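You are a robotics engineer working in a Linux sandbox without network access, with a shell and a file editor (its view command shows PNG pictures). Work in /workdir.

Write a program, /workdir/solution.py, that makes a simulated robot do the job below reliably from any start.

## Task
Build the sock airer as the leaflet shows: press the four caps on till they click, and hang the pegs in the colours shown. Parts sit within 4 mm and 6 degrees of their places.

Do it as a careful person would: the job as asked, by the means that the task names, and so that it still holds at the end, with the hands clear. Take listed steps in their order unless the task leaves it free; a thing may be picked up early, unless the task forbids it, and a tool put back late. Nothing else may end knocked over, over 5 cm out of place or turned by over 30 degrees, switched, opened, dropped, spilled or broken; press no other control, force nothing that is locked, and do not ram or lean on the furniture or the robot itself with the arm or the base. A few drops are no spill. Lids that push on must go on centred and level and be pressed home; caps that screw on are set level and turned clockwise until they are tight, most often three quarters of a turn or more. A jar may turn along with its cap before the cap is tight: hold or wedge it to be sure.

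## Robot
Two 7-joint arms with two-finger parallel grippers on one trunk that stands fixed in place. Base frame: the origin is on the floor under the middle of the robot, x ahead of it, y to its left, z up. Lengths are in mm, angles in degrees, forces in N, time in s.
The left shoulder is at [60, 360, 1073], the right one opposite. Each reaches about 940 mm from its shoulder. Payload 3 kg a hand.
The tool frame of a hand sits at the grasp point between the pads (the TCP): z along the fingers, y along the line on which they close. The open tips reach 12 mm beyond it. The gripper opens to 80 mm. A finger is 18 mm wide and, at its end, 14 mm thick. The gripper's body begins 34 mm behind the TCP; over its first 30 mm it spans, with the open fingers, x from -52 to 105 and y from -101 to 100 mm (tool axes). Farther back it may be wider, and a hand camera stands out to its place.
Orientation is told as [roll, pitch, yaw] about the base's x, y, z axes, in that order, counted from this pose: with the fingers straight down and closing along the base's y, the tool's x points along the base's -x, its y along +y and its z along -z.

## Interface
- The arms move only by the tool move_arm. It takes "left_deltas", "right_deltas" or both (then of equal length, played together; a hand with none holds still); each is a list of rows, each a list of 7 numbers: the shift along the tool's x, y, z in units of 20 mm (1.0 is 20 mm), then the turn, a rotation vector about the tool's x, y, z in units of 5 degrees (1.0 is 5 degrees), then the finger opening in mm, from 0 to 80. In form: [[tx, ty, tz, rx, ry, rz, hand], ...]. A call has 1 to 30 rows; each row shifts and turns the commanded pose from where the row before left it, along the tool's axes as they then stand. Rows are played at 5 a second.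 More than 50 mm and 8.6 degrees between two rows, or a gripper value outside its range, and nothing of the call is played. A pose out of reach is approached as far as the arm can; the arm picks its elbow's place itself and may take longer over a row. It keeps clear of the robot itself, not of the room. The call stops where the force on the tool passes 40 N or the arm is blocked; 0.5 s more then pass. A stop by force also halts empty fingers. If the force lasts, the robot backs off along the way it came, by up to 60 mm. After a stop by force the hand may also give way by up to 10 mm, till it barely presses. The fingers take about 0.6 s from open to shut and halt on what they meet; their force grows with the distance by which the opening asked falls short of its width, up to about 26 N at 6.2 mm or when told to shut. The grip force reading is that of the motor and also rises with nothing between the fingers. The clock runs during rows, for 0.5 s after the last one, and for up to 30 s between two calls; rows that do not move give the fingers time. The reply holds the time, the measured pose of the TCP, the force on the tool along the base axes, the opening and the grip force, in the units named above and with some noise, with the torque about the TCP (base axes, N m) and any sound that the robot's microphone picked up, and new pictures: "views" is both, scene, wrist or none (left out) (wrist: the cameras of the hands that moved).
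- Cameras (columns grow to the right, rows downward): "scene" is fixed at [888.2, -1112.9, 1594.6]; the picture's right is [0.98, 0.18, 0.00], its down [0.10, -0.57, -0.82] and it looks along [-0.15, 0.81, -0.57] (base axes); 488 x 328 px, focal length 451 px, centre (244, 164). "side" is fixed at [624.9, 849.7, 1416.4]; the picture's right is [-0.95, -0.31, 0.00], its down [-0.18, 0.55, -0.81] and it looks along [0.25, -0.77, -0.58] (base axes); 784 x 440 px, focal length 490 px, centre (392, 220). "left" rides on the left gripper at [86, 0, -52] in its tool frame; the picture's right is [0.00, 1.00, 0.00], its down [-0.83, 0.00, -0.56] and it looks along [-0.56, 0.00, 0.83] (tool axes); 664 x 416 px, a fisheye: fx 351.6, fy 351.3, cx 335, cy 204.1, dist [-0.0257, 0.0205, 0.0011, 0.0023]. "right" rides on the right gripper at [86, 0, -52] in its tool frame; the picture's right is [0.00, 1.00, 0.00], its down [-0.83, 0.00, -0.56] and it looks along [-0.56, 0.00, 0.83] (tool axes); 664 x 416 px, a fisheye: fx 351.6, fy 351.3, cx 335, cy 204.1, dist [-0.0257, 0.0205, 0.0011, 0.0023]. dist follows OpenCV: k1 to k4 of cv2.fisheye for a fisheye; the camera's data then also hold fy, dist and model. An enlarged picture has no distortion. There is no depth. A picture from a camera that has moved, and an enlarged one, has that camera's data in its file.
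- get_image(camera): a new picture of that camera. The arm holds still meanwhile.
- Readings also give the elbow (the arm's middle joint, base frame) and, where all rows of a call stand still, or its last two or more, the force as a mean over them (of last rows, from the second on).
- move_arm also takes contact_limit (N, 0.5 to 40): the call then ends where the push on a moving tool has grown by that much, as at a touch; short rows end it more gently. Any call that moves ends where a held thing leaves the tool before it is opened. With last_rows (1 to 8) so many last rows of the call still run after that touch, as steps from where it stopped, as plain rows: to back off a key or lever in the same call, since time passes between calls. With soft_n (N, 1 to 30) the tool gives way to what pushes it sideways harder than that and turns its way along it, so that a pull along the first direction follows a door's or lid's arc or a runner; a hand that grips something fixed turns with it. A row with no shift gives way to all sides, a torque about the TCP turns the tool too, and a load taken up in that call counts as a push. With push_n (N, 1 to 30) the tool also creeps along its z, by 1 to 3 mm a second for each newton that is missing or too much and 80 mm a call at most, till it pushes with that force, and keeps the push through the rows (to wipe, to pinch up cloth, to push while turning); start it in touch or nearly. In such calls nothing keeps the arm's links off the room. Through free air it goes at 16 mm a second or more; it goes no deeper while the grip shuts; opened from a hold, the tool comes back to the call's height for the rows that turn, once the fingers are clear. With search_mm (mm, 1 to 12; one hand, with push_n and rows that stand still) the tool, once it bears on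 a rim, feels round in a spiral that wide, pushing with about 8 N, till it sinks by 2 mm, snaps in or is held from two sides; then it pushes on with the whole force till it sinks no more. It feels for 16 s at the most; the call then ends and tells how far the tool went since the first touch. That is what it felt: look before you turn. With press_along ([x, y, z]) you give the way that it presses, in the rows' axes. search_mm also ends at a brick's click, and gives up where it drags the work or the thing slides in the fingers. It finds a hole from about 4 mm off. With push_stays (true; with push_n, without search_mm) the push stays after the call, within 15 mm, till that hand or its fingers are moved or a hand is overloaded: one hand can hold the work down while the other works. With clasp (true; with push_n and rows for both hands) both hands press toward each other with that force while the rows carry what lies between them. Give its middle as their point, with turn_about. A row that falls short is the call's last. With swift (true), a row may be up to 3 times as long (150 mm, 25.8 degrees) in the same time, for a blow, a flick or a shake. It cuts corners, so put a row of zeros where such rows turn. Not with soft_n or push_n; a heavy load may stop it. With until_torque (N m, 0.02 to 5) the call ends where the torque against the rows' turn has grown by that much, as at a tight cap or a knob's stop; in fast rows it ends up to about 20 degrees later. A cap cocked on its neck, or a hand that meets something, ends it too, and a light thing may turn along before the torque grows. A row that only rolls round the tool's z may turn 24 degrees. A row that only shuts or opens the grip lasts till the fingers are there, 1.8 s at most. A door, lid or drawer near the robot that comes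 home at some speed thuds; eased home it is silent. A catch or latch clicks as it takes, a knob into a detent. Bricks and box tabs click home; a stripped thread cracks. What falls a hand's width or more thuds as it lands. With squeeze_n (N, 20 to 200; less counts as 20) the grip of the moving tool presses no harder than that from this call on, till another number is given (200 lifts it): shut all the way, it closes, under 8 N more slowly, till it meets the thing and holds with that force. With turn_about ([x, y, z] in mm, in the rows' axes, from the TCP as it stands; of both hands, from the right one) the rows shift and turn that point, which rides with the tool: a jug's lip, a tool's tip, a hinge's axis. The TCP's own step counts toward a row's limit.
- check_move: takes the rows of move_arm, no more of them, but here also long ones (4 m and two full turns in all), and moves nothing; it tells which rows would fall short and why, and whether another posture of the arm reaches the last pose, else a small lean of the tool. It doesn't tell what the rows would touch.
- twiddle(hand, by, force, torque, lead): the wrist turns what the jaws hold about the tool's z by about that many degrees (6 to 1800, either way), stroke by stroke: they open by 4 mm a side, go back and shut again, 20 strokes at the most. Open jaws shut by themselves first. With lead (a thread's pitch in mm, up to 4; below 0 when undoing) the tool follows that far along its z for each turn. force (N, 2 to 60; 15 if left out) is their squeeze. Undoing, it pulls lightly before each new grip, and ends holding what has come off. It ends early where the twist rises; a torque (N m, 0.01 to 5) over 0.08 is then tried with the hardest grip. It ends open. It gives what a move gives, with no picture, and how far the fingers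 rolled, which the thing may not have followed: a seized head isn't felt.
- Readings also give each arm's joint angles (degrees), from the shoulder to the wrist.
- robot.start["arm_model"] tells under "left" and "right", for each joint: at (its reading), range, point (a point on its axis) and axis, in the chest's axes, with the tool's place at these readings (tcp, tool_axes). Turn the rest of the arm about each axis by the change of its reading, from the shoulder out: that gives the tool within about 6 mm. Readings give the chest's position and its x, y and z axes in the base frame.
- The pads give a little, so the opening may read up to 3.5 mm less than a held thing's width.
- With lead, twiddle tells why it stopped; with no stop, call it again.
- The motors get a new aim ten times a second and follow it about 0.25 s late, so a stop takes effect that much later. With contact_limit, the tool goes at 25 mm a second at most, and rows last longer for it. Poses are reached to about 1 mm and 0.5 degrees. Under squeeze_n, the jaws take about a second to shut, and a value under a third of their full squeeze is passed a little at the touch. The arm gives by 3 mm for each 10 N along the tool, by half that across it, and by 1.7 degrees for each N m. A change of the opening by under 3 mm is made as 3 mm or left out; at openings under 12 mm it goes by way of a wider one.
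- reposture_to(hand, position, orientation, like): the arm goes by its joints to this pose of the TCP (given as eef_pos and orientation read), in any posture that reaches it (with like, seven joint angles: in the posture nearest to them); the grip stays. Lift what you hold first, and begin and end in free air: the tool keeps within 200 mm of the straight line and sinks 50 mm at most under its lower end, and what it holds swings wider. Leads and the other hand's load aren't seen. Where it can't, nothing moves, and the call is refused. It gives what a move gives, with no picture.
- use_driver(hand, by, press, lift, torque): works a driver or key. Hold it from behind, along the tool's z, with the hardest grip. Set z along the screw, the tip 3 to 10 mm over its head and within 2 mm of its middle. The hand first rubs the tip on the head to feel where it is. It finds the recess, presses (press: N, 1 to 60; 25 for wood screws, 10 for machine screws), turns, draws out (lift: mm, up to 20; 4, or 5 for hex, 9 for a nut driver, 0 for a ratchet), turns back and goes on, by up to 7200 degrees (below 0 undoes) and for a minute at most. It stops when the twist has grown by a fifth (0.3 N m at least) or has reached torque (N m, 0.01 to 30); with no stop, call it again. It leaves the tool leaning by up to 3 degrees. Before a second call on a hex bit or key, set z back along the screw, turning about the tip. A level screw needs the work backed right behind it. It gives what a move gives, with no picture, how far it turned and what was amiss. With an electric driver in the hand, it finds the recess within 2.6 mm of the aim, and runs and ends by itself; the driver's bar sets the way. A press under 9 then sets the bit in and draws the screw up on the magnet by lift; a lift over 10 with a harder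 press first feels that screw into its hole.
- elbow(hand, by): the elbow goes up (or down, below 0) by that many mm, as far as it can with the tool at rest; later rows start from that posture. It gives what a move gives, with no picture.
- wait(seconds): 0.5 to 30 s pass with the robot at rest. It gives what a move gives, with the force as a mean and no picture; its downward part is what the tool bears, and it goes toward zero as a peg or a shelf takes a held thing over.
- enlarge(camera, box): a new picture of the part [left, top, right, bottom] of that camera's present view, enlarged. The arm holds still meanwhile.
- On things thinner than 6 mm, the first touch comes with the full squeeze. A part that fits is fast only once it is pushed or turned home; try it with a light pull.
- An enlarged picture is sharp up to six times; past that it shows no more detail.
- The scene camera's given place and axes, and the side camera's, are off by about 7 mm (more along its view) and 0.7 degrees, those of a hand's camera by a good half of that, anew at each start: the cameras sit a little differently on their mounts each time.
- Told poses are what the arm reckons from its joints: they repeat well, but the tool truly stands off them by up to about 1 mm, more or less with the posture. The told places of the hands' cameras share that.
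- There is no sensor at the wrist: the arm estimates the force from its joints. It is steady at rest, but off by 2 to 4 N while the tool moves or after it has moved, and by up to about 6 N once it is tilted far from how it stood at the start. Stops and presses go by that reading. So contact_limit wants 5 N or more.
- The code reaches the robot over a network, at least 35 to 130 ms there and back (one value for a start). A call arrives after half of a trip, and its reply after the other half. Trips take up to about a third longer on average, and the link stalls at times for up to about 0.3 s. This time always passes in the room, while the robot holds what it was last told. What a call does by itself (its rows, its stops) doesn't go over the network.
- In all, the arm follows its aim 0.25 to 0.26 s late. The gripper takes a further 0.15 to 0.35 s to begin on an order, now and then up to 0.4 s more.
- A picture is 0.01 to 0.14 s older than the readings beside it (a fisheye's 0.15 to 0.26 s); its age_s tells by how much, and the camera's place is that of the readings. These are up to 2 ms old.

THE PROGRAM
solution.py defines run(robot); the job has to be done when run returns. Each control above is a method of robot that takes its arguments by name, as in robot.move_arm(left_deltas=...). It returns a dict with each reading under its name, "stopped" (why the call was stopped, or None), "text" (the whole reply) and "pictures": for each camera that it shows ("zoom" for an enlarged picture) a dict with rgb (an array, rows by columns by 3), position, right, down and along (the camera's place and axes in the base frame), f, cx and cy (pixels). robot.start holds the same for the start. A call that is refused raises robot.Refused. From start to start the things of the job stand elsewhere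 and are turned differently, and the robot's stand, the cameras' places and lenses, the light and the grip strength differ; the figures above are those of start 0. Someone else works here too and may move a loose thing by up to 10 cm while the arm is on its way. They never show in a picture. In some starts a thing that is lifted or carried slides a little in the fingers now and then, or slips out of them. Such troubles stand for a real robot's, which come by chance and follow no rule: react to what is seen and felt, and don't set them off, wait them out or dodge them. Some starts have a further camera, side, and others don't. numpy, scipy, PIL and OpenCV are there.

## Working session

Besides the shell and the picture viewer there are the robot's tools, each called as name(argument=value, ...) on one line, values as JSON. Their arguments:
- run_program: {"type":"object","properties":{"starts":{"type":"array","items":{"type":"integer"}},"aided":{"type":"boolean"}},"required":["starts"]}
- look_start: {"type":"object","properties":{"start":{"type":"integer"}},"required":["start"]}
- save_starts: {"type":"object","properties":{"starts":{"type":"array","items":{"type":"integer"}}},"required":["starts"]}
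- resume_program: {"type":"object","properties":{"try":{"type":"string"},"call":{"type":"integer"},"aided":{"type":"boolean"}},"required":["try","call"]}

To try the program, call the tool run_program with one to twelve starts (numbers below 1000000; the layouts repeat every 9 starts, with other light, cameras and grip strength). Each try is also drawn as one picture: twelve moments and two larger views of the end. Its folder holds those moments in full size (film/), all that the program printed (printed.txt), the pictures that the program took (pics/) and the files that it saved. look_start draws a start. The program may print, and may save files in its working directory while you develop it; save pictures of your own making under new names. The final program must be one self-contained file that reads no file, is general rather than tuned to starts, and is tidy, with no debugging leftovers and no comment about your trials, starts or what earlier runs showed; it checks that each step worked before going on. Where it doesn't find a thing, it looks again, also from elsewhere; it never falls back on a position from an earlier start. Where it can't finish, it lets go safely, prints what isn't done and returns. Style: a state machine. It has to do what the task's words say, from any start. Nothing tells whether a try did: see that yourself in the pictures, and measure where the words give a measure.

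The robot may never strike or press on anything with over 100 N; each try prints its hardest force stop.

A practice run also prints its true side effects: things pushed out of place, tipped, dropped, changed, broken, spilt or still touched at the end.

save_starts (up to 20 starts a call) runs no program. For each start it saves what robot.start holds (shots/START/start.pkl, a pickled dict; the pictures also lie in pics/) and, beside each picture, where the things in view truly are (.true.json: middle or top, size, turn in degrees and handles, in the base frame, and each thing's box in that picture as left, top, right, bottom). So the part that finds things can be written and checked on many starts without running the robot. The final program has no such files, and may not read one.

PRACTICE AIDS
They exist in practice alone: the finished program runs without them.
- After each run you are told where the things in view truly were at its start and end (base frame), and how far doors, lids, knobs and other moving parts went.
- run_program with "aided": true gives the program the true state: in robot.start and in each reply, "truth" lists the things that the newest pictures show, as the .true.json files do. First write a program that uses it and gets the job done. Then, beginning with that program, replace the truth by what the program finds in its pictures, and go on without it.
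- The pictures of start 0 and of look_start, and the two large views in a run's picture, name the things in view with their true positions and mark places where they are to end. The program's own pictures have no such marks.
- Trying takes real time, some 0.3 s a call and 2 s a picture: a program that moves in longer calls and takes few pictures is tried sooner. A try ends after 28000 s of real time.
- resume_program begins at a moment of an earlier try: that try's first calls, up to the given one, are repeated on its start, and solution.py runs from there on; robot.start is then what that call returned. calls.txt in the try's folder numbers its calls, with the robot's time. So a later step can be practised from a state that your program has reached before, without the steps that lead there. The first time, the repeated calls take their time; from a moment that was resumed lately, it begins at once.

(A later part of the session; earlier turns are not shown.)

run_program(starts=[600,601,602,603,604,605,606,607,608,609,610,611], aided=true)

```text
start 600: the program ran to its end; ended at 1542 s after 578 calls; force stops 0; side effects: none; picture: runs/037_start600/film.png
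truly, at the start (base frame, mm): teal airer base middle [855.0, -8.0, 758.0], turned -98.0 degrees; white airer leg middle [832.0, 205.0, 748.0], turned -86.0 degrees; white airer leg middle [865.0, 274.0, 748.0], turned -92.0 degrees; white airer leg middle [817.0, 316.0, 748.0], turned -86.0 degrees; white airer leg middle [823.0, 387.0, 748.0], turned -101.0 degrees; grey end rail middle [608.0, 270.0, 746.0], turned 2.0 degrees; wooden peg bar middle [638.0, 21.0, 746.0], turned -93.0 degrees; grey end rail middle [675.0, 301.0, 746.0], turned -2.0 degrees; wooden peg bar middle [693.0, -7.0, 746.0], turned -88.0 degrees; red dolly peg middle [850.0, -312.0, 786.0], turned -109.0 degrees; red dolly peg middle [789.0, -338.0, 786.0], turned -109.0 degrees; yellow dolly peg middle [819.0, -253.0, 786.0], turned -109.0 degrees; yellow dolly peg middle [820.0, -397.0, 786.0], turned -109.0 degrees; purple dolly peg middle [774.0, -381.0, 786.0], turned -109.0 degrees; purple dolly peg middle [865.0, -269.0, 786.0], turned -109.0 degrees; blue dolly peg middle [835.0, -354.0, 786.0], turned -109.0 degrees
truly, at the end (base frame, mm): teal airer base middle [687.0, 5.0, 758.0], turned -90.0 degrees; white airer leg middle [614.0, -124.0, 852.0], turned -180.0 degrees; white airer leg middle [759.0, 133.0, 852.0], turned -180.0 degrees; white airer leg middle [614.0, 132.0, 852.0], turned -180.0 degrees; white airer leg middle [760.0, -123.0, 852.0], turned -90.0 degrees; grey end rail middle [686.0, 133.0, 926.0], turned 90.0 degrees; wooden peg bar middle [735.0, -481.0, 779.0], turned 179.0 degrees; grey end rail middle [687.0, -123.0, 926.0], turned -90.0 degrees; wooden peg bar middle [759.0, 5.0, 938.0], turned -90.0 degrees; red dolly peg middle [890.0, -453.0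, 787.0], turned -171.0 degrees; red dolly peg middle [830.0, -427.0, 787.0], turned -171.0 degrees; yellow dolly peg middle [912.0, -390.0, 787.0], turned -171.0 degrees; yellow dolly peg middle [806.0, -495.0, 787.0], turned -141.0 degrees; purple dolly peg middle [789.0, -446.0, 787.0], turned -171.0 degrees; purple dolly peg middle [931.0, -434.0, 787.0], turned -171.0 degrees; blue dolly peg middle [849.0, -471.0, 787.0], turned -171.0 degrees
#94 Setback in ALIGN: the leg has slipped from the left hand
drop near bar; #334 Setback in ALIGN: the bar has slipped from the right hand
#375 Setback in REACH: the bar is not where it was
Not seen yet: wood bar
#399 Setback in GRASP: the fingers missed the bar
Not seen yet: wood bar
#429 Setback in GRASP: the fingers missed the bar
Not seen yet: wood bar
#456 Setback in GRASP: the fingers missed the bar
Not seen yet: wood bar
#483 Setback in GRASP: the fingers missed the bar
Not seen yet: wood bar
#506 Setback in GRASP: the fingers missed the bar
Not seen yet: wood bar
#531 Setback in GRASP: the fingers missed the bar
Not seen yet: wood bar
#556 Setback in GRASP: the fingers missed the bar
Not seen yet: wood bar
#567 Setback in LOOK_CLOSER: there is no place to look from
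Not seen yet: wood bar
#577 Setback in CHOOSE: there is no part for the near bar
Not done: near bar, far left cap, far right cap, near left cap, near right cap, purple peg 1 of the far bar, purple peg 2 of the far bar, blue peg 3 of the far bar, blue peg 4 of the far bar, red peg 1 of the near bar, red peg 2 of the near bar, yellow peg 3 of the near bar, yellow peg 4 of the near bar

start 601: the program ran to its end; ended at 1470 s after 765 calls; force stops 0; side effects: none; picture: runs/037_start601/film.png
truly, at the start (base frame, mm): teal airer base middle [855.0, -3.0, 758.0], turned -81.0 degrees; white airer leg middle [847.0, 194.0, 748.0], turned -87.0 degrees; white airer leg middle [856.0, 263.0, 748.0], turned -97.0 degrees; white airer leg middle [846.0, 312.0, 748.0], turned -87.0 degrees; white airer leg middle [824.0, 386.0, 748.0], turned -83.0 degrees; grey end rail middle [604.0, 259.0, 746.0], turned 4.0 degrees; wooden peg bar middle [617.0, -67.0, 746.0], turned -88.0 degrees; grey end rail middle [667.0, 292.0, 746.0], turned -5.0 degrees; wooden peg bar middle [703.0, 44.0, 746.0], turned -89.0 degrees; red dolly peg middle [818.0, -323.0, 786.0], turned -91.0 degrees; red dolly peg middle [770.0, -368.0, 786.0], turned -91.0 degrees; yellow dolly peg middle [771.0, -278.0, 786.0], turned -91.0 degrees; yellow dolly peg middle [817.0, -413.0, 786.0], turned -91.0 degrees; purple dolly peg middle [769.0, -413.0, 786.0], turned -91.0 degrees; purple dolly peg middle [819.0, -278.0, 786.0], turned -91.0 degrees; blue dolly peg middle [818.0, -368.0, 786.0], turned -91.0 degrees
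truly, at the end (base frame, mm): teal airer base middle [692.0, 13.0, 758.0], turned -90.0 degrees; white airer leg middle [620.0, -115.0, 852.0], turned -180.0 degrees; white airer leg middle [765.0, 141.0, 852.0], turned -180.0 degrees; white airer leg middle [619.0, 141.0, 852.0], turned -180.0 degrees; white airer leg middle [766.0, -115.0, 852.0], turned -90.0 degrees; grey end rail middle [692.0, 140.0, 926.0], turned 90.0 degrees; wooden peg bar middle [766.0, 12.0, 938.0], turned -90.0 degrees; grey end rail middle [693.0, -115.0, 926.0], turned -90.0 degrees; wooden peg bar middle [619.0, 12.0, 938.0], turned -90.0 degrees; red dolly peg middle [619.0, 86.0, 917.0], turned -30.0 degrees; red dolly peg middle [619.0, 37.0, 917.0], turned -31.0 degrees; yellow dolly peg middle [620.0, -14.0, 917.0], turned -45.0 degrees; yellow dolly peg middle [619.0, -63.0, 917.0], turned -91.0 degrees; purple dolly peg middle [766.0, 87.0, 917.0], turned -46.0 degrees; purple dolly peg middle [766.0, 37.0, 917.0], turned -45.0 degrees; blue dolly peg middle [766.0, -13.0, 917.0], turned -31.0 degrees
drop left rail; #254 Setback in ALIGN: the rail has slipped from the left hand
drop far left cap; #311 Setback in ALIGN: the cap has slipped from the right hand
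#316 Setback in VERIFY: the far left cap is not in its place
drop far right cap; #363 Setback in ALIGN: the cap has slipped from the right hand
#578 Setback in INSERT: the cap does not go in
The airer is built.

start 602: the program ran to its end; ended at 2109 s after 944 calls; force stops 0; side effects: none; picture: runs/037_start602/film.png
truly, at the start (base frame, mm): teal airer base middle [857.0, 19.0, 758.0], turned -77.0 degrees; white airer leg middle [830.0, 210.0, 748.0], turned -90.0 degrees; white airer leg middle [814.0, 272.0, 748.0], turned -89.0 degrees; white airer leg middle [821.0, 322.0, 748.0], turned -93.0 degrees; white airer leg middle [822.0, 394.0, 748.0], turned -85.0 degrees; grey end rail middle [624.0, 257.0, 746.0], turned -2.0 degrees; wooden peg bar middle [633.0, -105.0, 746.0], turned -89.0 degrees; grey end rail middle [667.0, 275.0, 746.0], turned -2.0 degrees; wooden peg bar middle [681.0, -27.0, 746.0], turned -88.0 degrees; red dolly peg middle [833.0, -236.0, 786.0], turned -83.0 degrees; red dolly peg middle [791.0, -286.0, 786.0], turned -83.0 degrees; yellow dolly peg middle [780.0, -197.0, 786.0], turned -83.0 degrees; yellow dolly peg middle [844.0, -325.0, 786.0], turned -83.0 degrees; purple dolly peg middle [797.0, -331.0, 786.0], turned -83.0 degrees; purple dolly peg middle [828.0, -191.0, 786.0], turned -83.0 degrees; blue dolly peg middle [839.0, -281.0, 786.0], turned -83.0 degrees
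truly, at the end (base frame, mm): teal airer base middle [687.0, 1.0, 758.0], turned -90.0 degrees; white airer leg middle [760.0, 129.0, 852.0], turned 180.0 degrees; white airer leg middle [614.0, 128.0, 852.0], turned 180.0 degrees; white airer leg middle [613.0, -128.0, 852.0], turned 180.0 degrees; white airer leg middle [759.0, -127.0, 852.0], turned -90.0 degrees; grey end rail middle [687.0, 129.0, 926.0], turned -89.0 degrees; wooden peg bar middle [759.0, 2.0, 938.0], turned -90.0 degrees; grey end rail middle [686.0, -128.0, 926.0], turned -89.0 degrees; wooden peg bar middle [614.0, -1.0, 938.0], turned -90.0 degrees; red dolly peg middle [615.0, 25.0, 918.0], turned -83.0 degrees; red dolly peg middle [615.0, 74.0, 918.0], turned -47.0 degrees; yellow dolly peg middle [614.0, -25.0, 918.0], turned -38.0 degrees; yellow dolly peg middle [614.0, -76.0, 918.0], turned 92.0 degrees; purple dolly peg middle [760.0, 77.0, 918.0], turned -22.0 degrees; purple dolly peg middle [759.0, 27.0, 918.0], turned -97.0 degrees; blue dolly peg middle [759.0, -24.0, 918.0], turned -53.0 degrees
drop yellow peg 3 of the near bar; #509 Setback in ALIGN: the peg has slipped from the right hand
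#612 Setback in INSPECT: the near left cap is not in its place
Not seen yet: teal cap
Not seen yet: teal cap
Not seen yet: teal cap
Not seen yet: teal cap
#648 Setback in CHOOSE: there is no part for the near left cap
#710 Setback in FISH: the fingers missed the cap
#735 Setback in FISH: the fingers missed the cap
#783 Setback in FISH: the fingers missed the cap
#813 Setback in FISH: the fingers missed the cap
Not seen yet: teal cap
Not seen yet: teal cap
#830 Setback in CHOOSE: there is no part for the near left cap
Giving up on the near left cap
#882 Setback in INSERT: the peg does not go in
Not done: near left cap

start 603: the program ran to its end; ended at 2252 s after 1030 calls; force stops 0; side effects: none; picture: runs/037_start603/film.png
truly, at the start (base frame, mm): teal airer base middle [836.0, 13.0, 758.0], turned -97.0 degrees; white airer leg middle [852.0, 216.0, 748.0], turned -84.0 degrees; white airer leg middle [830.0, 269.0, 748.0], turned -87.0 degrees; white airer leg middle [830.0, 310.0, 748.0], turned -90.0 degrees; white airer leg middle [849.0, 353.0, 748.0], turned -84.0 degrees; grey end rail middle [624.0, 291.0, 746.0], turned 3.0 degrees; wooden peg bar middle [619.0, -12.0, 746.0], turned -88.0 degrees; grey end rail middle [682.0, 244.0, 746.0], turned -7.0 degrees; wooden peg bar middle [681.0, -43.0, 746.0], turned -86.0 degrees; red dolly peg middle [826.0, -249.0, 786.0], turned -76.0 degrees; red dolly peg middle [790.0, -304.0, 786.0], turned -76.0 degrees; yellow dolly peg middle [769.0, -216.0, 786.0], turned -76.0 degrees; yellow dolly peg middle [848.0, -336.0, 786.0], turned -76.0 degrees; purple dolly peg middle [801.0, -347.0, 786.0], turned -76.0 degrees; purple dolly peg middle [815.0, -205.0, 786.0],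 turned -76.0 degrees; blue dolly peg middle [837.0, -292.0, 786.0], turned -76.0 degrees
truly, at the end (base frame, mm): teal airer base middle [689.0, 10.0, 758.0], turned -91.0 degrees; white airer leg middle [761.0, -118.0, 852.0], turned 180.0 degrees; white airer leg middle [615.0, -117.0, 852.0], turned 179.0 degrees; white airer leg middle [617.0, 139.0, 852.0], turned 179.0 degrees; white airer leg middle [763.0, 138.0, 852.0], turned 179.0 degrees; grey end rail middle [690.0, 139.0, 926.0], turned 89.0 degrees; wooden peg bar middle [762.0, 10.0, 938.0], turned -90.0 degrees; grey end rail middle [687.0, -118.0, 926.0], turned 90.0 degrees; wooden peg bar middle [617.0, 11.0, 938.0], turned -91.0 degrees; red dolly peg middle [618.0, 87.0, 917.0], turned -59.0 degrees; red dolly peg middle [617.0, 37.0, 917.0], turned -150.0 degrees; yellow dolly peg middle [617.0, -13.0, 917.0], turned -32.0 degrees; yellow dolly peg middle [616.0, -64.0, 917.0], turned -135.0 degrees; purple dolly peg middle [762.0, 35.0, 917.0], turned 93.0 degrees; purple dolly peg middle [762.0, 85.0, 917.0], turned -60.0 degrees; blue dolly peg middle [761.0, -65.0, 917.0], turned -155.0 degrees
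drop near right leg; #129 Setback in ALIGN: the leg has slipped from the left hand
drop far bar; #330 Setback in ALIGN: the bar has slipped from the right hand
#400 Setback in VERIFY: the near bar is not in its place
Not seen yet: wood bar
drop purple peg 1 of the far bar; #561 Setback in ALIGN: the peg has slipped from the right hand
#879 Setback in INSERT: the peg does not go in
#938 Setback in INSERT: the peg does not go in
#993 Setback in INSERT: the peg does not go in
The airer is built.

start 604: the program ran to its end; ended at 2188 s after 979 calls; force stops 0; side effects: none; picture: runs/037_start604/film.png
truly, at the start (base frame, mm): teal airer base middle [848.0, 16.0, 758.0], turned -102.0 degrees; white airer leg middle [843.0, 221.0, 748.0], turned -87.0 degrees; white airer leg middle [830.0, 260.0, 748.0], turned -90.0 degrees; white airer leg middle [818.0, 305.0, 748.0], turned -86.0 degrees; white airer leg middle [825.0, 387.0, 748.0], turned -95.0 degrees; grey end rail middle [625.0, 284.0, 746.0], turned -2.0 degrees; wooden peg bar middle [640.0, -95.0, 746.0], turned -93.0 degrees; grey end rail middle [678.0, 301.0, 746.0], turned 0.0 degrees; wooden peg bar middle [687.0, 0.0, 746.0], turned -90.0 degrees; red dolly peg middle [875.0, -291.0, 786.0], turned -104.0 degrees; red dolly peg middle [818.0, -323.0, 786.0], turned -104.0 degrees; yellow dolly peg middle [839.0, -236.0, 786.0], turned -104.0 degrees; yellow dolly peg middle [854.0, -378.0, 786.0], turned -104.0 degrees; purple dolly peg middle [807.0, -367.0, 786.0], turned -104.0 degrees; purple dolly peg middle [886.0, -247.0, 786.0], turned -104.0 degrees; blue dolly peg middle [864.0, -335.0, 786.0], turned -104.0 degrees
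truly, at the end (base frame, mm): teal airer base middle [689.0, 11.0, 758.0], turned -89.0 degrees; white airer leg middle [614.0, 139.0, 852.0], turned 1.0 degrees; white airer leg middle [760.0, 140.0, 852.0], turned -179.0 degrees; white airer leg middle [764.0, -115.0, 852.0], turned -89.0 degrees; white airer leg middle [618.0, -117.0, 852.0], turned -179.0 degrees; grey end rail middle [691.0, -115.0, 926.0], turned -90.0 degrees; wooden peg bar middle [617.0, 13.0, 938.0], turned -89.0 degrees; grey end rail middle [687.0, 140.0, 926.0], turned -90.0 degrees; wooden peg bar middle [762.0, 12.0, 938.0], turned -89.0 degrees; red dolly peg middle [616.0, 37.0, 918.0], turned -104.0 degrees; red dolly peg middle [615.0, 88.0, 918.0], turned -44.0 degrees; yellow dolly peg middle [619.0, -61.0, 918.0], turned -104.0 degrees; yellow dolly peg middle [617.0, -12.0, 918.0], turned -104.0 degrees; purple dolly peg middle [760.0, 86.0, 917.0], turned -58.0 degrees; purple dolly peg middle [761.0, 37.0, 917.0], turned -73.0 degrees; blue dolly peg middle [763.0, -63.0, 917.0], turned -88.0 degrees
#112 Setback in REACH: the leg is not where it was
drop near left leg; #211 Setback in ALIGN: the leg has slipped from the left hand
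#237 Setback in GRASP: the leg has slipped from the left hand
drop right rail; #296 Setback in ALIGN: the rail has slipped from the left hand
#301 Setback in VERIFY: the right rail is not in its place
drop far left cap; #444 Setback in ALIGN: the cap has slipped from the right hand
#687 Setback in REACH: the peg is not where it was
#725 Setback in ALIGN: the peg has slipped from the right hand
#730 Setback in VERIFY: the yellow peg 3 of the near bar is not in its place
Not seen yet: yellow peg
#873 Setback in REACH: the peg is not where it was
#944 Setback in INSERT: the peg does not go in
The airer is built.

start 605: the program ran to its end; ended at 951 s after 574 calls; force stops 0; side effects: none; picture: runs/037_start605/film.png
truly, at the start (base frame, mm): teal airer base middle [852.0, -5.0, 758.0], turned -76.0 degrees; white airer leg middle [897.0, 195.0, 748.0], turned -89.0 degrees; white airer leg middle [872.0, 241.0, 748.0], turned -85.0 degrees; white airer leg middle [845.0, 289.0, 748.0], turned -93.0 degrees; white airer leg middle [840.0, 361.0, 748.0], turned -95.0 degrees; grey end rail middle [611.0, 296.0, 746.0], turned 6.0 degrees; wooden peg bar middle [636.0, -65.0, 746.0], turned -88.0 degrees; grey end rail middle [672.0, 313.0, 746.0], turned -7.0 degrees; wooden peg bar middle [688.0, 15.0, 746.0], turned -92.0 degrees; red dolly peg middle [829.0, -309.0, 786.0], turned -88.0 degrees; red dolly peg middle [783.0, -356.0, 786.0], turned -88.0 degrees; yellow dolly peg middle [780.0, -266.0, 786.0], turned -88.0 degrees; yellow dolly peg middle [833.0, -399.0, 786.0], turned -88.0 degrees; purple dolly peg middle [785.0, -401.0, 786.0], turned -88.0 degrees; purple dolly peg middle [827.0, -264.0, 786.0], turned -88.0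 degrees; blue dolly peg middle [831.0, -354.0, 786.0], turned -88.0 degrees
truly, at the end (base frame, mm): teal airer base middle [687.0, -6.0, 758.0], turned -90.0 degrees; white airer leg middle [614.0, 122.0, 852.0], turned -180.0 degrees; white airer leg middle [760.0, 123.0, 852.0], turned -180.0 degrees; white airer leg middle [615.0, -134.0, 852.0], turned -180.0 degrees; white airer leg middle [761.0, -133.0, 852.0], turned -90.0 degrees; grey end rail middle [686.0, 122.0, 926.0], turned 90.0 degrees; wooden peg bar middle [614.0, -6.0, 938.0], turned -90.0 degrees; grey end rail middle [688.0, -134.0, 926.0], turned -90.0 degrees; wooden peg bar middle [760.0, -6.0, 938.0], turned -90.0 degrees; red dolly peg middle [614.0, 68.0, 917.0], turned -27.0 degrees; red dolly peg middle [614.0, 18.0, 917.0], turned -44.0 degrees; yellow dolly peg middle [614.0, -31.0, 917.0], turned -42.0 degrees; yellow dolly peg middle [615.0, -81.0, 917.0], turned -87.0 degrees; purple dolly peg middle [760.0, 69.0, 917.0], turned -27.0 degrees; purple dolly peg middle [761.0, 19.0, 917.0], turned -73.0 degrees; blue dolly peg middle [761.0, -31.0, 917.0], turned -43.0 degrees
drop blue peg 4 of the far bar; #464 Setback in ALIGN: the peg has slipped from the right hand
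The airer is built.

start 606: the program ran to its end; ended at 2883 s after 1125 calls; force stops 0; side effects: airer cap1 on the floor; airer peg2 on the floor; picture: runs/037_start606/film.png
truly, at the start (base frame, mm): teal airer base middle [829.0, -2.0, 758.0], turned -85.0 degrees; white airer leg middle [825.0, 223.0, 748.0], turned -93.0 degrees; white airer leg middle [830.0, 260.0, 748.0], turned -90.0 degrees; white airer leg middle [829.0, 313.0, 748.0], turned -89.0 degrees; white airer leg middle [816.0, 370.0, 748.0], turned -94.0 degrees; grey end rail middle [626.0, 325.0, 746.0], turned 1.0 degrees; wooden peg bar middle [635.0, 42.0, 746.0], turned -89.0 degrees; grey end rail middle [668.0, 307.0, 746.0], turned 1.0 degrees; wooden peg bar middle [688.0, -51.0, 746.0], turned -89.0 degrees; red dolly peg middle [846.0, -319.0, 786.0], turned -61.0 degrees; red dolly peg middle [825.0, -381.0, 786.0], turned -61.0 degrees; yellow dolly peg middle [783.0, -302.0, 786.0], turned -61.0 degrees; yellow dolly peg middle [889.0, -398.0, 786.0], turned -61.0 degrees; purple dolly peg middle [847.0, -421.0, 786.0], turned -61.0 degrees; purple dolly peg middle [825.0, -279.0, 786.0], turned -61.0 degrees; blue dolly peg middle [868.0, -358.0, 786.0], turned -61.0 degrees
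truly, at the end (base frame, mm): teal airer base middle [669.0, -2.0, 758.0], turned -94.0 degrees; white airer leg middle [604.0, 130.0, 852.0], turned 176.0 degrees; white airer leg middle [750.0, 121.0, 852.0], turned 176.0 degrees; white airer leg middle [733.0, -134.0, 852.0], turned -94.0 degrees; white airer leg middle [588.0, -125.0, 852.0], turned -94.0 degrees; grey end rail middle [660.0, -130.0, 926.0], turned -94.0 degrees; wooden peg bar middle [597.0, 3.0, 938.0], turned -94.0 degrees; grey end rail middle [677.0, 126.0, 926.0], turned -93.0 degrees; wooden peg bar middle [742.0, -7.0, 938.0], turned -94.0 degrees; red dolly peg middle [599.0, 27.0, 917.0], turned 177.0 degrees; red dolly peg middle [602.0, 78.0, 917.0], turned 10.0 degrees; yellow dolly peg middle [379.0, -512.0, 8.0], turned -124.0 degrees; yellow dolly peg middle [595.0, -22.0, 917.0], turned -64.0 degrees; purple dolly peg middle [744.0, 17.0, 917.0], turned -6.0 degrees; purple dolly peg middle [747.0, 67.0, 917.0], turned -45.0 degrees; blue dolly peg middle [738.0, -83.0, 917.0], turned -50.0 degrees
#108 Setback in LAY_DOWN: the leg has slipped from the left hand
#129 Setback in GRASP: the leg has slipped from the left hand
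drop far right cap; #381 Setback in ALIGN: the cap has slipped from the right hand
drop near left cap; #436 Setback in ALIGN: the cap has slipped from the right hand
#465 Setback in FISH: the right hand is hemmed in
Not seen yet: teal cap
Not seen yet: teal cap
Not seen yet: teal cap
Not seen yet: teal cap
#516 Setback in GRASP: the cap has slipped from the right hand
#577 Setback in MAKE_ROOM: no hand can fetch the teal cap
#617 Setback in MAKE_ROOM: no hand can fetch the teal cap
Not seen yet: teal cap
Not seen yet: teal cap
Not seen yet: teal cap
Not seen yet: teal cap
#652 Setback in CHOOSE: there is no part for the near right cap
#670 Setback in MAKE_ROOM: no hand can fetch the teal cap
#688 Setback in MAKE_ROOM: no hand can fetch the teal cap
#706 Setback in MAKE_ROOM: no hand can fetch the teal cap
#716 Setback in MAKE_ROOM: no hand can fetch the teal cap
#734 Setback in MAKE_ROOM: no hand can fetch the teal cap
#752 Setback in MAKE_ROOM: no hand can fetch the teal cap
#770 Setback in MAKE_ROOM: no hand can fetch the teal cap
Giving up on the near right cap
drop red peg 2 of the near bar; #889 Setback in ALIGN: the peg has slipped from the right hand
drop yellow peg 3 of the near bar; #963 Setback in ALIGN: the peg has slipped from the right hand
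drop yellow peg 4 of the near bar; #1053 Setback in ALIGN: the peg has slipped from the right hand
Not seen yet: yellow peg
Not seen yet: yellow peg
Not seen yet: yellow peg
Not seen yet: yellow peg
#1089 Setback in CHOOSE: there is no part for the yellow peg 4 of the near bar
Not seen yet: yellow peg
Not seen yet: yellow peg
Not seen yet: yellow peg
Not seen yet: yellow peg
halt choose there is no part for the yellow peg 4 of the near bar
halted at 1125

start 607: the program ran to its end; ended at 1445 s after 710 calls; force stops 0; side effects: none; picture: runs/037_start607/film.png
truly, at the start (base frame, mm): teal airer base middle [848.0, 2.0, 758.0], turned -74.0 degrees; white airer leg middle [851.0, 218.0, 748.0], turned -96.0 degrees; white airer leg middle [849.0, 262.0, 748.0], turned -90.0 degrees; white airer leg middle [849.0, 296.0, 748.0], turned -90.0 degrees; white airer leg middle [857.0, 366.0, 748.0], turned -76.0 degrees; grey end rail middle [617.0, 312.0, 746.0], turned 12.0 degrees; wooden peg bar middle [627.0, 15.0, 746.0], turned -98.0 degrees; grey end rail middle [687.0, 285.0, 746.0], turned 9.0 degrees; wooden peg bar middle [687.0, 0.0, 746.0], turned -90.0 degrees; red dolly peg middle [824.0, -250.0, 786.0], turned -88.0 degrees; red dolly peg middle [778.0, -297.0, 786.0], turned -88.0 degrees; yellow dolly peg middle [774.0, -207.0, 786.0], turned -88.0 degrees; yellow dolly peg middle [828.0, -340.0, 786.0], turned -88.0 degrees; purple dolly peg middle [780.0, -342.0, 786.0], turned -88.0 degrees; purple dolly peg middle [822.0, -205.0, 786.0], turned -88.0 degrees; blue dolly peg middle [826.0, -295.0, 786.0], turned -88.0 degrees
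truly, at the end (base frame, mm): teal airer base middle [690.0, 11.0, 758.0], turned -89.0 degrees; white airer leg middle [619.0, -118.0, 852.0], turned -179.0 degrees; white airer leg middle [615.0, 138.0, 852.0], turned -179.0 degrees; white airer leg middle [761.0, 140.0, 852.0], turned -179.0 degrees; white airer leg middle [765.0, -115.0, 852.0], turned -89.0 degrees; grey end rail middle [688.0, 138.0, 926.0], turned 91.0 degrees; wooden peg bar middle [618.0, 9.0, 938.0], turned -89.0 degrees; grey end rail middle [692.0, -116.0, 926.0], turned -89.0 degrees; wooden peg bar middle [763.0, 12.0, 938.0], turned -89.0 degrees; red dolly peg middle [618.0, 34.0, 917.0], turned 157.0 degrees; red dolly peg middle [616.0, 84.0, 917.0], turned -26.0 degrees; yellow dolly peg middle [619.0, -67.0, 917.0], turned -43.0 degrees; yellow dolly peg middle [619.0, -16.0, 917.0], turned -87.0 degrees; purple dolly peg middle [762.0, 87.0, 917.0], turned -24.0 degrees; purple dolly peg middle [763.0, 37.0, 917.0], turned -87.0 degrees; blue dolly peg middle [764.0, -63.0, 918.0], turned -152.0 degrees
drop near right leg; #121 Setback in ALIGN: the leg has slipped from the left hand
drop blue peg 3 of the far bar; #442 Setback in ALIGN: the peg has slipped from the right hand
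drop red peg 1 of the near bar; #559 Setback in ALIGN: the peg has slipped from the right hand
The airer is built.

start 608: the program ran to its end; ended at 1499 s after 602 calls; force stops 0; side effects: none; picture: runs/037_start608/film.png
truly, at the start (base frame, mm): teal airer base middle [846.0, 7.0, 758.0], turned -78.0 degrees; white airer leg middle [816.0, 223.0, 748.0], turned -92.0 degrees; white airer leg middle [851.0, 262.0, 748.0], turned -89.0 degrees; white airer leg middle [832.0, 311.0, 748.0], turned -90.0 degrees; white airer leg middle [862.0, 380.0, 748.0], turned -83.0 degrees; grey end rail middle [624.0, 307.0, 746.0], turned 2.0 degrees; wooden peg bar middle [624.0, -94.0, 746.0], turned -89.0 degrees; grey end rail middle [672.0, 281.0, 746.0], turned 2.0 degrees; wooden peg bar middle [675.0, -75.0, 746.0], turned -91.0 degrees; red dolly peg middle [873.0, -307.0, 786.0], turned -116.0 degrees; red dolly peg middle [810.0, -327.0, 786.0], turned -116.0 degrees; yellow dolly peg middle [849.0, -245.0, 786.0], turned -116.0 degrees; yellow dolly peg middle [834.0, -388.0, 786.0], turned -116.0 degrees; purple dolly peg middle [791.0, -367.0, 786.0], turned -116.0 degrees; purple dolly peg middle [893.0, -266.0, 786.0], turned -116.0 degrees; blue dolly peg middle [854.0, -347.0, 786.0], turned -116.0 degrees
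truly, at the end (base frame, mm): teal airer base middle [688.0, -4.0, 758.0], turned -90.0 degrees; white airer leg middle [761.0, 124.0, 852.0], turned -180.0 degrees; white airer leg middle [615.0, 124.0, 852.0], turned -180.0 degrees; white airer leg middle [761.0, -132.0, 852.0], turned -90.0 degrees; white airer leg middle [615.0, -132.0, 852.0], turned -180.0 degrees; grey end rail middle [688.0, -132.0, 926.0], turned -90.0 degrees; wooden peg bar middle [760.0, -3.0, 938.0], turned -90.0 degrees; grey end rail middle [688.0, 125.0, 926.0], turned -90.0 degrees; wooden peg bar middle [704.0, -304.0, 753.0], turned -53.0 degrees; red dolly peg middle [875.0, -306.0, 786.0], turned -116.0 degrees; red dolly peg middle [812.0, -325.0, 786.0], turned -116.0 degrees; yellow dolly peg middle [851.0, -244.0, 786.0], turned -116.0 degrees; yellow dolly peg middle [836.0, -387.0, 786.0], turned -116.0 degrees; purple dolly peg middle [792.0, -366.0, 786.0], turned -114.0 degrees; purple dolly peg middle [894.0, -265.0, 786.0], turned -116.0 degrees; blue dolly peg middle [855.0, -346.0, 786.0], turned -116.0 degrees
#47 Setback in LAY_DOWN: the bar has slipped from the right hand
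drop near bar; #298 Setback in ALIGN: the bar has slipped from the right hand
Not seen yet: wood bar
#326 Setback in GRASP: the fingers missed the bar
#355 Setback in GRASP: the fingers missed the bar
Not seen yet: wood bar
#381 Setback in GRASP: the fingers missed the bar
Not seen yet: wood bar
#409 Setback in GRASP: the fingers missed the bar
Not seen yet: wood bar
#435 Setback in GRASP: the fingers missed the bar
Not seen yet: wood bar
#466 Setback in GRASP: the fingers missed the bar
Not seen yet: wood bar
#490 Setback in GRASP: the fingers missed the bar
Not seen yet: wood bar
#517 Setback in GRASP: the fingers missed the bar
Not seen yet: wood bar
#543 Setback in GRASP: the fingers missed the bar
Not seen yet: wood bar
#573 Setback in GRASP: the fingers missed the bar
#599 Setback in GRASP: the fingers missed the bar
Not done: near bar, far left cap, far right cap, near left cap, near right cap, purple peg 1 of the far bar, purple peg 2 of the far bar, blue peg 3 of the far bar, blue peg 4 of the far bar, red peg 1 of the near bar, red peg 2 of the near bar, yellow peg 3 of the near bar, yellow peg 4 of the near bar

start 609: the program ran to its end; ended at 1610 s after 809 calls; force stops 0; side effects: none; picture: runs/037_start609/film.png
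truly, at the start (base frame, mm): teal airer base middle [855.0, -8.0, 758.0], turned -98.0 degrees; white airer leg middle [832.0, 205.0, 748.0], turned -86.0 degrees; white airer leg middle [865.0, 274.0, 748.0], turned -92.0 degrees; white airer leg middle [817.0, 316.0, 748.0], turned -86.0 degrees; white airer leg middle [823.0, 387.0, 748.0], turned -101.0 degrees; grey end rail middle [608.0, 270.0, 746.0], turned 2.0 degrees; wooden peg bar middle [638.0, 21.0, 746.0], turned -93.0 degrees; grey end rail middle [675.0, 301.0, 746.0], turned -2.0 degrees; wooden peg bar middle [693.0, -7.0, 746.0], turned -88.0 degrees; red dolly peg middle [850.0, -312.0, 786.0], turned -109.0 degrees; red dolly peg middle [789.0, -338.0, 786.0], turned -109.0 degrees; yellow dolly peg middle [819.0, -253.0, 786.0], turned -109.0 degrees; yellow dolly peg middle [820.0, -397.0, 786.0], turned -109.0 degrees; purple dolly peg middle [774.0, -381.0, 786.0], turned -109.0 degrees; purple dolly peg middle [865.0, -269.0, 786.0], turned -109.0 degrees; blue dolly peg middle [835.0, -354.0, 786.0], turned -109.0 degrees
truly, at the end (base frame, mm): teal airer base middle [686.0, 6.0, 758.0], turned -91.0 degrees; white airer leg middle [758.0, -123.0, 852.0], turned -91.0 degrees; white airer leg middle [760.0, 133.0, 852.0], turned 179.0 degrees; white airer leg middle [614.0, 134.0, 852.0], turned 179.0 degrees; white airer leg middle [612.0, -122.0, 852.0], turned 179.0 degrees; grey end rail middle [687.0, 134.0, 926.0], turned 90.0 degrees; wooden peg bar middle [613.0, 6.0, 938.0], turned -90.0 degrees; grey end rail middle [685.0, -123.0, 926.0], turned -90.0 degrees; wooden peg bar middle [759.0, 6.0, 938.0], turned -91.0 degrees; red dolly peg middle [613.0, 31.0, 917.0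], turned -110.0 degrees; red dolly peg middle [614.0, 81.0, 917.0], turned -50.0 degrees; yellow dolly peg middle [613.0, -69.0, 917.0], turned 166.0 degrees; yellow dolly peg middle [613.0, -19.0, 917.0], turned -36.0 degrees; purple dolly peg middle [760.0, 81.0, 918.0], turned -73.0 degrees; purple dolly peg middle [759.0, 31.0, 918.0], turned -174.0 degrees; blue dolly peg middle [759.0, -19.0, 918.0], turned -65.0 degrees
drop near bar; #327 Setback in ALIGN: the bar has slipped from the right hand
#367 Setback in ALIGN: the bar has slipped from the right hand
drop far right cap; #437 Setback in ALIGN: the cap has slipped from the right hand
#442 Setback in VERIFY: the far right cap is not in its place
drop near left cap; #481 Setback in ALIGN: the cap has slipped from the right hand
drop purple peg 2 of the far bar; #584 Setback in ALIGN: the peg has slipped from the right hand
#751 Setback in REACH: the peg is not where it was
The airer is built.

start 610: the program ran to its end; ended at 811 s after 292 calls; force stops 0; side effects: airer leg2 on the floor; picture: runs/037_start610/film.png
truly, at the start (base frame, mm): teal airer base middle [855.0, -3.0, 758.0], turned -81.0 degrees; white airer leg middle [847.0, 194.0, 748.0], turned -87.0 degrees; white airer leg middle [856.0, 263.0, 748.0], turned -97.0 degrees; white airer leg middle [846.0, 312.0, 748.0], turned -87.0 degrees; white airer leg middle [824.0, 386.0, 748.0], turned -83.0 degrees; grey end rail middle [604.0, 259.0, 746.0], turned 4.0 degrees; wooden peg bar middle [617.0, -67.0, 746.0], turned -88.0 degrees; grey end rail middle [667.0, 292.0, 746.0], turned -5.0 degrees; wooden peg bar middle [703.0, 44.0, 746.0], turned -89.0 degrees; red dolly peg middle [818.0, -323.0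, 786.0], turned -91.0 degrees; red dolly peg middle [770.0, -368.0, 786.0], turned -91.0 degrees; yellow dolly peg middle [771.0, -278.0, 786.0], turned -91.0 degrees; yellow dolly peg middle [817.0, -413.0, 786.0], turned -91.0 degrees; purple dolly peg middle [769.0, -413.0, 786.0], turned -91.0 degrees; purple dolly peg middle [819.0, -278.0, 786.0], turned -91.0 degrees; blue dolly peg middle [818.0, -368.0, 786.0], turned -91.0 degrees
truly, at the end (base frame, mm): teal airer base middle [686.0, -3.0, 758.0], turned -89.0 degrees; white airer leg middle [615.0, -132.0, 852.0], turned -179.0 degrees; white airer leg middle [758.0, 125.0, 852.0], turned -179.0 degrees; white airer leg middle [262.0, 346.0, 8.0], turned -116.0 degrees; white airer leg middle [761.0, -130.0, 852.0], turned -90.0 degrees; grey end rail middle [604.0, 259.0, 746.0], turned 3.0 degrees; wooden peg bar middle [770.0, -560.0, 746.0], turned 180.0 degrees; grey end rail middle [669.0, 292.0, 746.0], turned -4.0 degrees; wooden peg bar middle [735.0, -490.0, 746.0], turned 180.0 degrees; red dolly peg middle [818.0, -323.0, 786.0], turned -91.0 degrees; red dolly peg middle [770.0, -368.0, 786.0], turned -91.0 degrees; yellow dolly peg middle [771.0, -278.0, 786.0], turned -91.0 degrees; yellow dolly peg middle [817.0, -413.0, 786.0], turned -91.0 degrees; purple dolly peg middle [769.0, -413.0, 786.0], turned -91.0 degrees; purple dolly peg middle [819.0, -278.0, 786.0], turned -91.0 degrees; blue dolly peg middle [818.0, -368.0, 786.0], turned -91.0 degrees
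drop near left leg; #196 Setback in ALIGN: the leg has slipped from the left hand
#201 Setback in VERIFY: the near left leg is not in its place
Not seen yet: white leg
#211 Setback in LOOK_CLOSER: there is no place to look from
Not seen yet: white leg
Not seen yet: white leg
#231 Setback in LOOK_CLOSER: there is no place to look from
Not seen yet: white leg
#241 Setback in CHOOSE: there is no part for the near left leg
Not seen yet: white leg
#251 Setback in LOOK_CLOSER: there is no place to look from
Not seen yet: white leg
#271 Setback in MAKE_ROOM: no hand can fetch the white leg
#281 Setback in LOOK_CLOSER: there is no place to look from
#291 Setback in MAKE_ROOM: no hand can fetch the white leg
Not done: near left leg, right rail, left rail, far bar, near bar, far left cap, far right cap, near left cap, near right cap, purple peg 1 of the far bar, purple peg 2 of the far bar, blue peg 3 of the far bar, blue peg 4 of the far bar, red peg 1 of the near bar, red peg 2 of the near bar, yellow peg 3 of the near bar, yellow peg 4 of the near bar

start 611: the program ran to its end; ended at 1778 s after 756 calls; force stops 0; side effects: none; picture: runs/037_start611/film.png
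truly, at the start (base frame, mm): teal airer base middle [857.0, 19.0, 758.0], turned -77.0 degrees; white airer leg middle [830.0, 210.0, 748.0], turned -90.0 degrees; white airer leg middle [814.0, 272.0, 748.0], turned -89.0 degrees; white airer leg middle [821.0, 322.0, 748.0], turned -93.0 degrees; white airer leg middle [822.0, 394.0, 748.0], turned -85.0 degrees; grey end rail middle [624.0, 257.0, 746.0], turned -2.0 degrees; wooden peg bar middle [633.0, -105.0, 746.0], turned -89.0 degrees; grey end rail middle [667.0, 275.0, 746.0], turned -2.0 degrees; wooden peg bar middle [681.0, -27.0, 746.0], turned -88.0 degrees; red dolly peg middle [833.0, -236.0, 786.0], turned -83.0 degrees; red dolly peg middle [791.0, -287.0, 786.0], turned -83.0 degrees; yellow dolly peg middle [780.0, -197.0, 786.0], turned -83.0 degrees; yellow dolly peg middle [844.0, -326.0, 786.0], turned -83.0 degrees; purple dolly peg middle [796.0, -331.0, 786.0], turned -83.0 degrees; purple dolly peg middle [828.0, -192.0, 786.0], turned -83.0 degrees; blue dolly peg middle [839.0, -281.0, 786.0], turned -83.0 degrees
truly, at the end (base frame, mm): teal airer base middle [688.0, 1.0, 758.0], turned -89.0 degrees; white airer leg middle [763.0, -126.0, 852.0], turned -89.0 degrees; white airer leg middle [758.0, 130.0, 852.0], turned -179.0 degrees; white airer leg middle [617.0, -129.0, 852.0], turned -179.0 degrees; white airer leg middle [613.0, 128.0, 852.0], turned -179.0 degrees; grey end rail middle [685.0, 129.0, 926.0], turned -89.0 degrees; wooden peg bar middle [760.0, 1.0, 938.0], turned -89.0 degrees; grey end rail middle [689.0, -128.0, 926.0], turned -89.0 degrees; wooden peg bar middle [615.0, 0.0, 938.0], turned -89.0 degrees; red dolly peg middle [615.0, 25.0, 917.0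], turned -82.0 degrees; red dolly peg middle [614.0, 75.0, 917.0], turned -37.0 degrees; yellow dolly peg middle [617.0, -76.0, 917.0], turned -37.0 degrees; yellow dolly peg middle [617.0, -26.0, 917.0], turned -82.0 degrees; purple dolly peg middle [759.0, 76.0, 917.0], turned -22.0 degrees; purple dolly peg middle [759.0, 27.0, 917.0], turned -97.0 degrees; blue dolly peg middle [761.0, -23.0, 917.0], turned -52.0 degrees
drop far left cap; #294 Setback in ALIGN: the cap has slipped from the right hand
#307 Setback in REACH: the cap is not where it was
#328 Setback in ALIGN: the cap has slid too far in the fingers
drop far right cap; #372 Setback in ALIGN: the cap has slipped from the right hand
#433 Setback in MAKE_ROOM: no hand can fetch the teal cap
#443 Setback in MAKE_ROOM: no hand can fetch the teal cap
#453 Setback in MAKE_ROOM: no hand can fetch the teal cap
#463 Setback in MAKE_ROOM: no hand can fetch the teal cap
#473 Setback in MAKE_ROOM: no hand can fetch the teal cap
#483 Setback in MAKE_ROOM: no hand can fetch the teal cap
#493 Setback in MAKE_ROOM: no hand can fetch the teal cap
#503 Setback in MAKE_ROOM: no hand can fetch the teal cap
#513 Setback in MAKE_ROOM: no hand can fetch the teal cap
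#544 Setback in FISH: the fingers missed the cap
#568 Setback in FISH: the fingers missed the cap
#579 Setback in MAKE_ROOM: no hand can fetch the teal cap
Giving up on the near right cap
Not done: near right cap
```

```bash
cd /workdir/dev; cat show.sh; cat lg.sh; grep -n "near left cap" ../runs/037_start602/log.txt | head; source show.sh; show 037_602 325 380 | cut -c1-190
```

```text
show () 
{ 
    ./lg.sh $1 140 | awk -v a="$2" -v b="$3" '{ if (match($0,/#[0-9]+/)) n=substr($0,RSTART+1,RLENGTH-1)+0; if (n>=a && n<=b) print }' | grep -v -E "^(ALIGN|SIGHT)"
}
#!/bin/bash
# lg.sh run_start [width] : compact log
f=$(ls -d /workdir/runs/${1/_/_start}* | head -1)/log.txt
sed -e "s/  */ /g; s/\[ /[/g" $f | grep -v -E "^(REACH|GRASP|LAY_DOWN|RELEASE|VERIFY|INSERT|CHOOSE)| PRINT Fitted" | cut -c1-${2:-200}
321:  PLAN right cap (727,-332) y165 l30 -> near left cap (615,129) y-165 l30 m60 o32/32 cpu 1s
363:  PRINT Fitted the near left cap
607:  TROUBLE the near left cap is not in its place
608:  PRINT Setback in INSPECT: the near left cap is not in its place
630:  TROUBLE there is no part for the near left cap
631:  PRINT Setback in CHOOSE: there is no part for the near left cap
784:  TROUBLE there is no part for the near left cap
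785:  PRINT Setback in CHOOSE: there is no part for the near left cap
787:  PRINT Giving up on the near left cap
894:  PRINT Not done: near left cap
 #329 t=566 r 12 [758.6, -125.8, 962.1] F [-1.2, -1.9, 6.0] w 18.9 
PRESS #329 t=566
 #330 t=569 r 13 [759.2, -125.3, 960.2] F [-1.3, -4.4, 1.1] w 18.9 STOP HEARD snap
 fit #333 cap 1.00/27 e1.0 moved [-0.2 0.2 -1.5] [-0.1 0.1 0. ] 
 PLAN right cap (727,-332) y165 l30 -> near left cap (615,129) y-165 l30 m60 o32/32 cpu 1s
 fit #335 cap 1.00/39 e1.0 moved [2.8 0.5 0. ] [-0. -0. 0.] 
 fit #335 cap 1.00/39 e1.0 moved [2.8 0.5 0. ] [-0. -0. 0.] 
 fit #335 cap 0.53/45 e0.5 moved [3.3 0.8 0. ] [-0. 0. -1.9] 
 fit #335 cap 0.44/45 e0.5 moved [3. 0.6 -0. ] [-0. -0. 2.7] 
 fit #335 cap 0.44/45 e0.4 moved [2. 0.9 -0. ] [0. -0. 0.8] 
 fit #335 cap 0.40/45 e0.3 moved [2. 0.5 -0. ] [0. -0. -2.3] 
 fit #335 cap 0.33/45 e0.3 moved [2.9 -0.2 -0. ] [0. 0. -1.] 
 fit #335 cap 0.33/45 e0.3 moved [3.6 -0.1 -0. ] [0. 0. -0.8] 
 fit #335 cap 0.38/45 e0.3 moved [3.8 0.7 0. ] [-0. 0. -2.] 
 fit #335 cap 0.36/45 e0.4 moved [3. 1.2 -0. ] [-0. 0. 0.] 
 fit #335 cap 0.42/45 e0.4 moved [2.1 1.1 -0. ] [-0. 0. 1.4] 
 fit #335 cap 0.51/45 e0.5 moved [2. 0.4 -0. ] [-0. -0. 0.5] 
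 fit #335 cap 0.40/45 e0.5 moved [2.8 0.4 -0. ] [0. 0. -1.8] 
 fit #335 cap 0.42/45 e0.5 moved [3. 0.3 -0. ] [0. 0. 1.7] 
 fit #335 cap 0.28/74 e0.3 moved [-0.8 0.1 -0. ] [-0. -0. 3.9] 
 fit #335 cap 0.35/75 e0.3 moved [-0.1 -2. -0. ] [0. -0. 0.] 
 fit #335 cap 0.31/75 e0.3 moved [3.2 1.9 0. ] [0. -0. -0.9] 
 fit #335 cap 0.29/75 e0.3 moved [2.5 1.9 0. ] [0. 0. 0.2] 
 fit #335 cap 0.31/75 e0.3 moved [2.2 1.8 -0. ] [0. -0. 3.7] 
 fit #335 cap 0.32/75 e0.2 moved [1.7 1.2 0. ] [0. 0. 2.4] 
 fit #335 cap 0.37/75 e0.3 moved [1.5 0.6 -0. ] [-0. 0. -1.2] 
 fit #335 cap 0.29/75 e0.2 moved [1.6 -0.3 0. ] [-0. -0. -1.4] 
 fit #335 cap 0.27/75 e0.3 moved [1.7 -0.7 0. ] [0. 0. 1.1] 
 fit #335 cap 0.31/75 e0.2 moved [2.3 -0.8 0. ] [0. 0. 1.3] 
 fit #335 cap 0.31/75 e0.2 moved [3.1 -0.6 0. ] [0. 0. -1.1] 
 fit #335 cap 0.28/74 e0.3 moved [-0.2 2.2 -0. ] [-0. -0. 0.1] 
 fit #335 cap 0.57/69 e0.5 moved [3.6 0.2 -0. ] [0. 0. 0.] 
 #339 t=581 r 8.0 [729.1, -332.0, 757.3] F [-0.9, -0.8, 0.4] w 31.9 
 #343 t=585 r [729.4, -331.7, 758.6] F [-1.0, -0.8, 1.4] w 18.5 
 load #346 cap best 0.94 slid [-0.5 -0.5 0.3] [0.3 -1. 0.1] cpu 0.1
 fit #346 bar 0.67/354 e0.5 moved [-0.7 0.9 0. ] [-0. -0. -0.] err [-0.1 0.5 -0. ]
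 #351 t=596 r 12 [614.3, 130.1, 963.9] F [-2.0, -0.8, 5.1] w 18.5 
PRESS #351 t=596
 #352 t=598 r 13 [614.9, 130.9, 961.8] F [-2.3, -1.6, 1.1] w 18.5 STOP HEARD snap
 fit #355 cap 0.92/36 e0.9 moved [-0.9 0.5 2.7] [0.1 -0.1 0. ] 
 PLAN right cap (681,-211) y60 l-30 -> near right cap (612,-125) y74 l-30 m58 o32/32 cpu 1s
 fit #357 cap 0.98/46 e1.0 moved [3.1 1.5 0. ] [0. -0. 0.] 
 fit #357 cap 0.98/46 e1.0 moved [3.1 1.5 0. ] [0. -0. 0.] 
 fit #357 cap 0.37/46 e0.3 moved [0.4 4.5 0. ] [-0. -0. 2.4] 
 fit #357 cap 0.44/45 e0.3 moved [-0.2 2.2 0. ] [-0. 0. -2.] 
 fit #357 cap 0.43/44 e0.7 moved [0.2 -2.3 0. ] [0. -0. -5.5] 
 fit #357 cap 0.35/46 e0.5 moved [1.2 -2.7 -0. ] [0. 0. -4.8] 
 fit #357 cap 0.35/48 e0.3 moved [-2.2 -2.9 0. ] [-0. -0. 1.2] 
 fit #357 cap 0.47/47 e0.4 moved [-1.3 -4.2 0. ] [-0. -0. -3.4] 
 fit #357 cap 0.39/74 e0.4 moved [3.7 5.5 0. ] [0. -0. -13.6] 
 fit #357 cap 0.27/74 e0.3 moved [2.5 1.8 0. ] [0. -0. 7.9] 
 fit #357 cap 0.30/73 e0.4 moved [2.5 1.1 0. ] [0. -0. -5.7] 
 fit #357 cap 0.25/75 e0.3 moved [2.5 1. 0. ] [0. 0. 1.6] 
 fit #357 cap 0.38/77 e0.4 moved [-2.5 -2.3 0. ] [-0. -0. 7.1] 
 fit #357 cap 0.49/47 e0.5 moved [-1.4 -4. 0. ] [0. 0. -2.7] 
 fit #357 cap 0.29/48 e0.2 moved [-3.3 -4.3 0. ] [0. -0. -1.1] 
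 fit #357 cap 0.53/49 e0.5 moved [-2.1 -5.3 0. ] [-0. -0. 9.3] 
 fit #357 cap 0.49/49 e0.9 moved [-1.2 -5.7 -0. ] [0. -0. -1.9] 
 fit #357 cap 0.53/49 e0.5 moved [-1.3 -6.2 0. ] [-0. 0. -9.7] 
 fit #357 cap 0.34/47 e0.4 moved [-2.3 -3. 0. ] [-0. 0. -2.] 
 fit #357 cap 0.35/48 e0.4 moved [-2.9 -4.5 -0. ] [-0. 0. -7.] 
 fit #357 cap 0.18/78 e0.2 moved [-2.9 -4.1 -0. ] [0. 0. 1.7] 
 fit #357 cap 0.30/77 e0.2 moved [-1.7 -7.1 -0. ] [0. 0. 11.7] 
 fit #357 cap 0.41/76 e0.3 moved [-2.4 -7.7 -0. ] [-0. -0. -2.4] 
 fit #357 cap 0.29/77 e0.2 moved [-3.7 -6.9 -0. ] [-0. -0. -3.6] 
 fit #357 cap 0.22/77 e0.2 moved [-1.7 -3.3 -0. ] [-0. 0. 5.9] 
 fit #357 cap 0.21/77 e0.1 moved [-1.2 -4.7 0. ] [0. -0. -3.1] 
 fit #357 cap 0.42/76 e0.5 moved [1. -1.2 0. ] [-0. -0. 0.] 
 #362 t=615 r 8.0 [684.1, -209.0, 758.2] F [-0.7, -1.8, 0.2] w 31.5 
 #365 t=617 r [684.0, -208.8, 757.9] F [-1.8, -1.1, -0.7] w 19.1 
 load #368 cap best 0.94 slid [-0.5 0.3 -0.1] [-0. -2.4 0. ] cpu 0.1
 fit #368 bar 0.77/265 e0.6 moved [-0.6 -0.1 -0. ] [-0. 0. 0.1] err [-1. 1.4 -0. ]
 load #370 cap best 0.94 slid [-0. 0.3 -0.1] [-0.1 1.3 0. ] cpu 0.0
 fit #370 bar 0.74/197 e0.6 moved [-0.3 0.1 0. ] [-0. -0. 0.] err [-1.3 1.5 -0. ]
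 #373 t=627 r 12 [612.1, -125.8, 963.1] F [-1.3, -1.0, 5.0] w 19.1 
PRESS #373 t=627
 #374 t=629 r 13 [612.9, -125.8, 961.9] F [-1.5, -1.1, 0.8] w 19.1 STOP HEARD snap
 fit #377 cap 0.94/32 e1.0 moved [1.3 0.7 -0.2] [0.1 -0.2 0. ] 
 PLAN right peg (793,-330) y150 l19 -> purple peg 1 of the far bar (758,77) y-150 l20 m61 o32/32 cpu 1s
 fit #379 peg_above 0.79/48 e0.8 moved [3. 0.6 -0. ] [-0.5 0.1 -0. ] err [-0.1 1. 0. ]
 fit #379 peg_above 0.59/34 e0.8 moved [2.4 1.2 -0. ] [0.1 -0.5 -0. ] err [-0.2 1.6 0. ]
```

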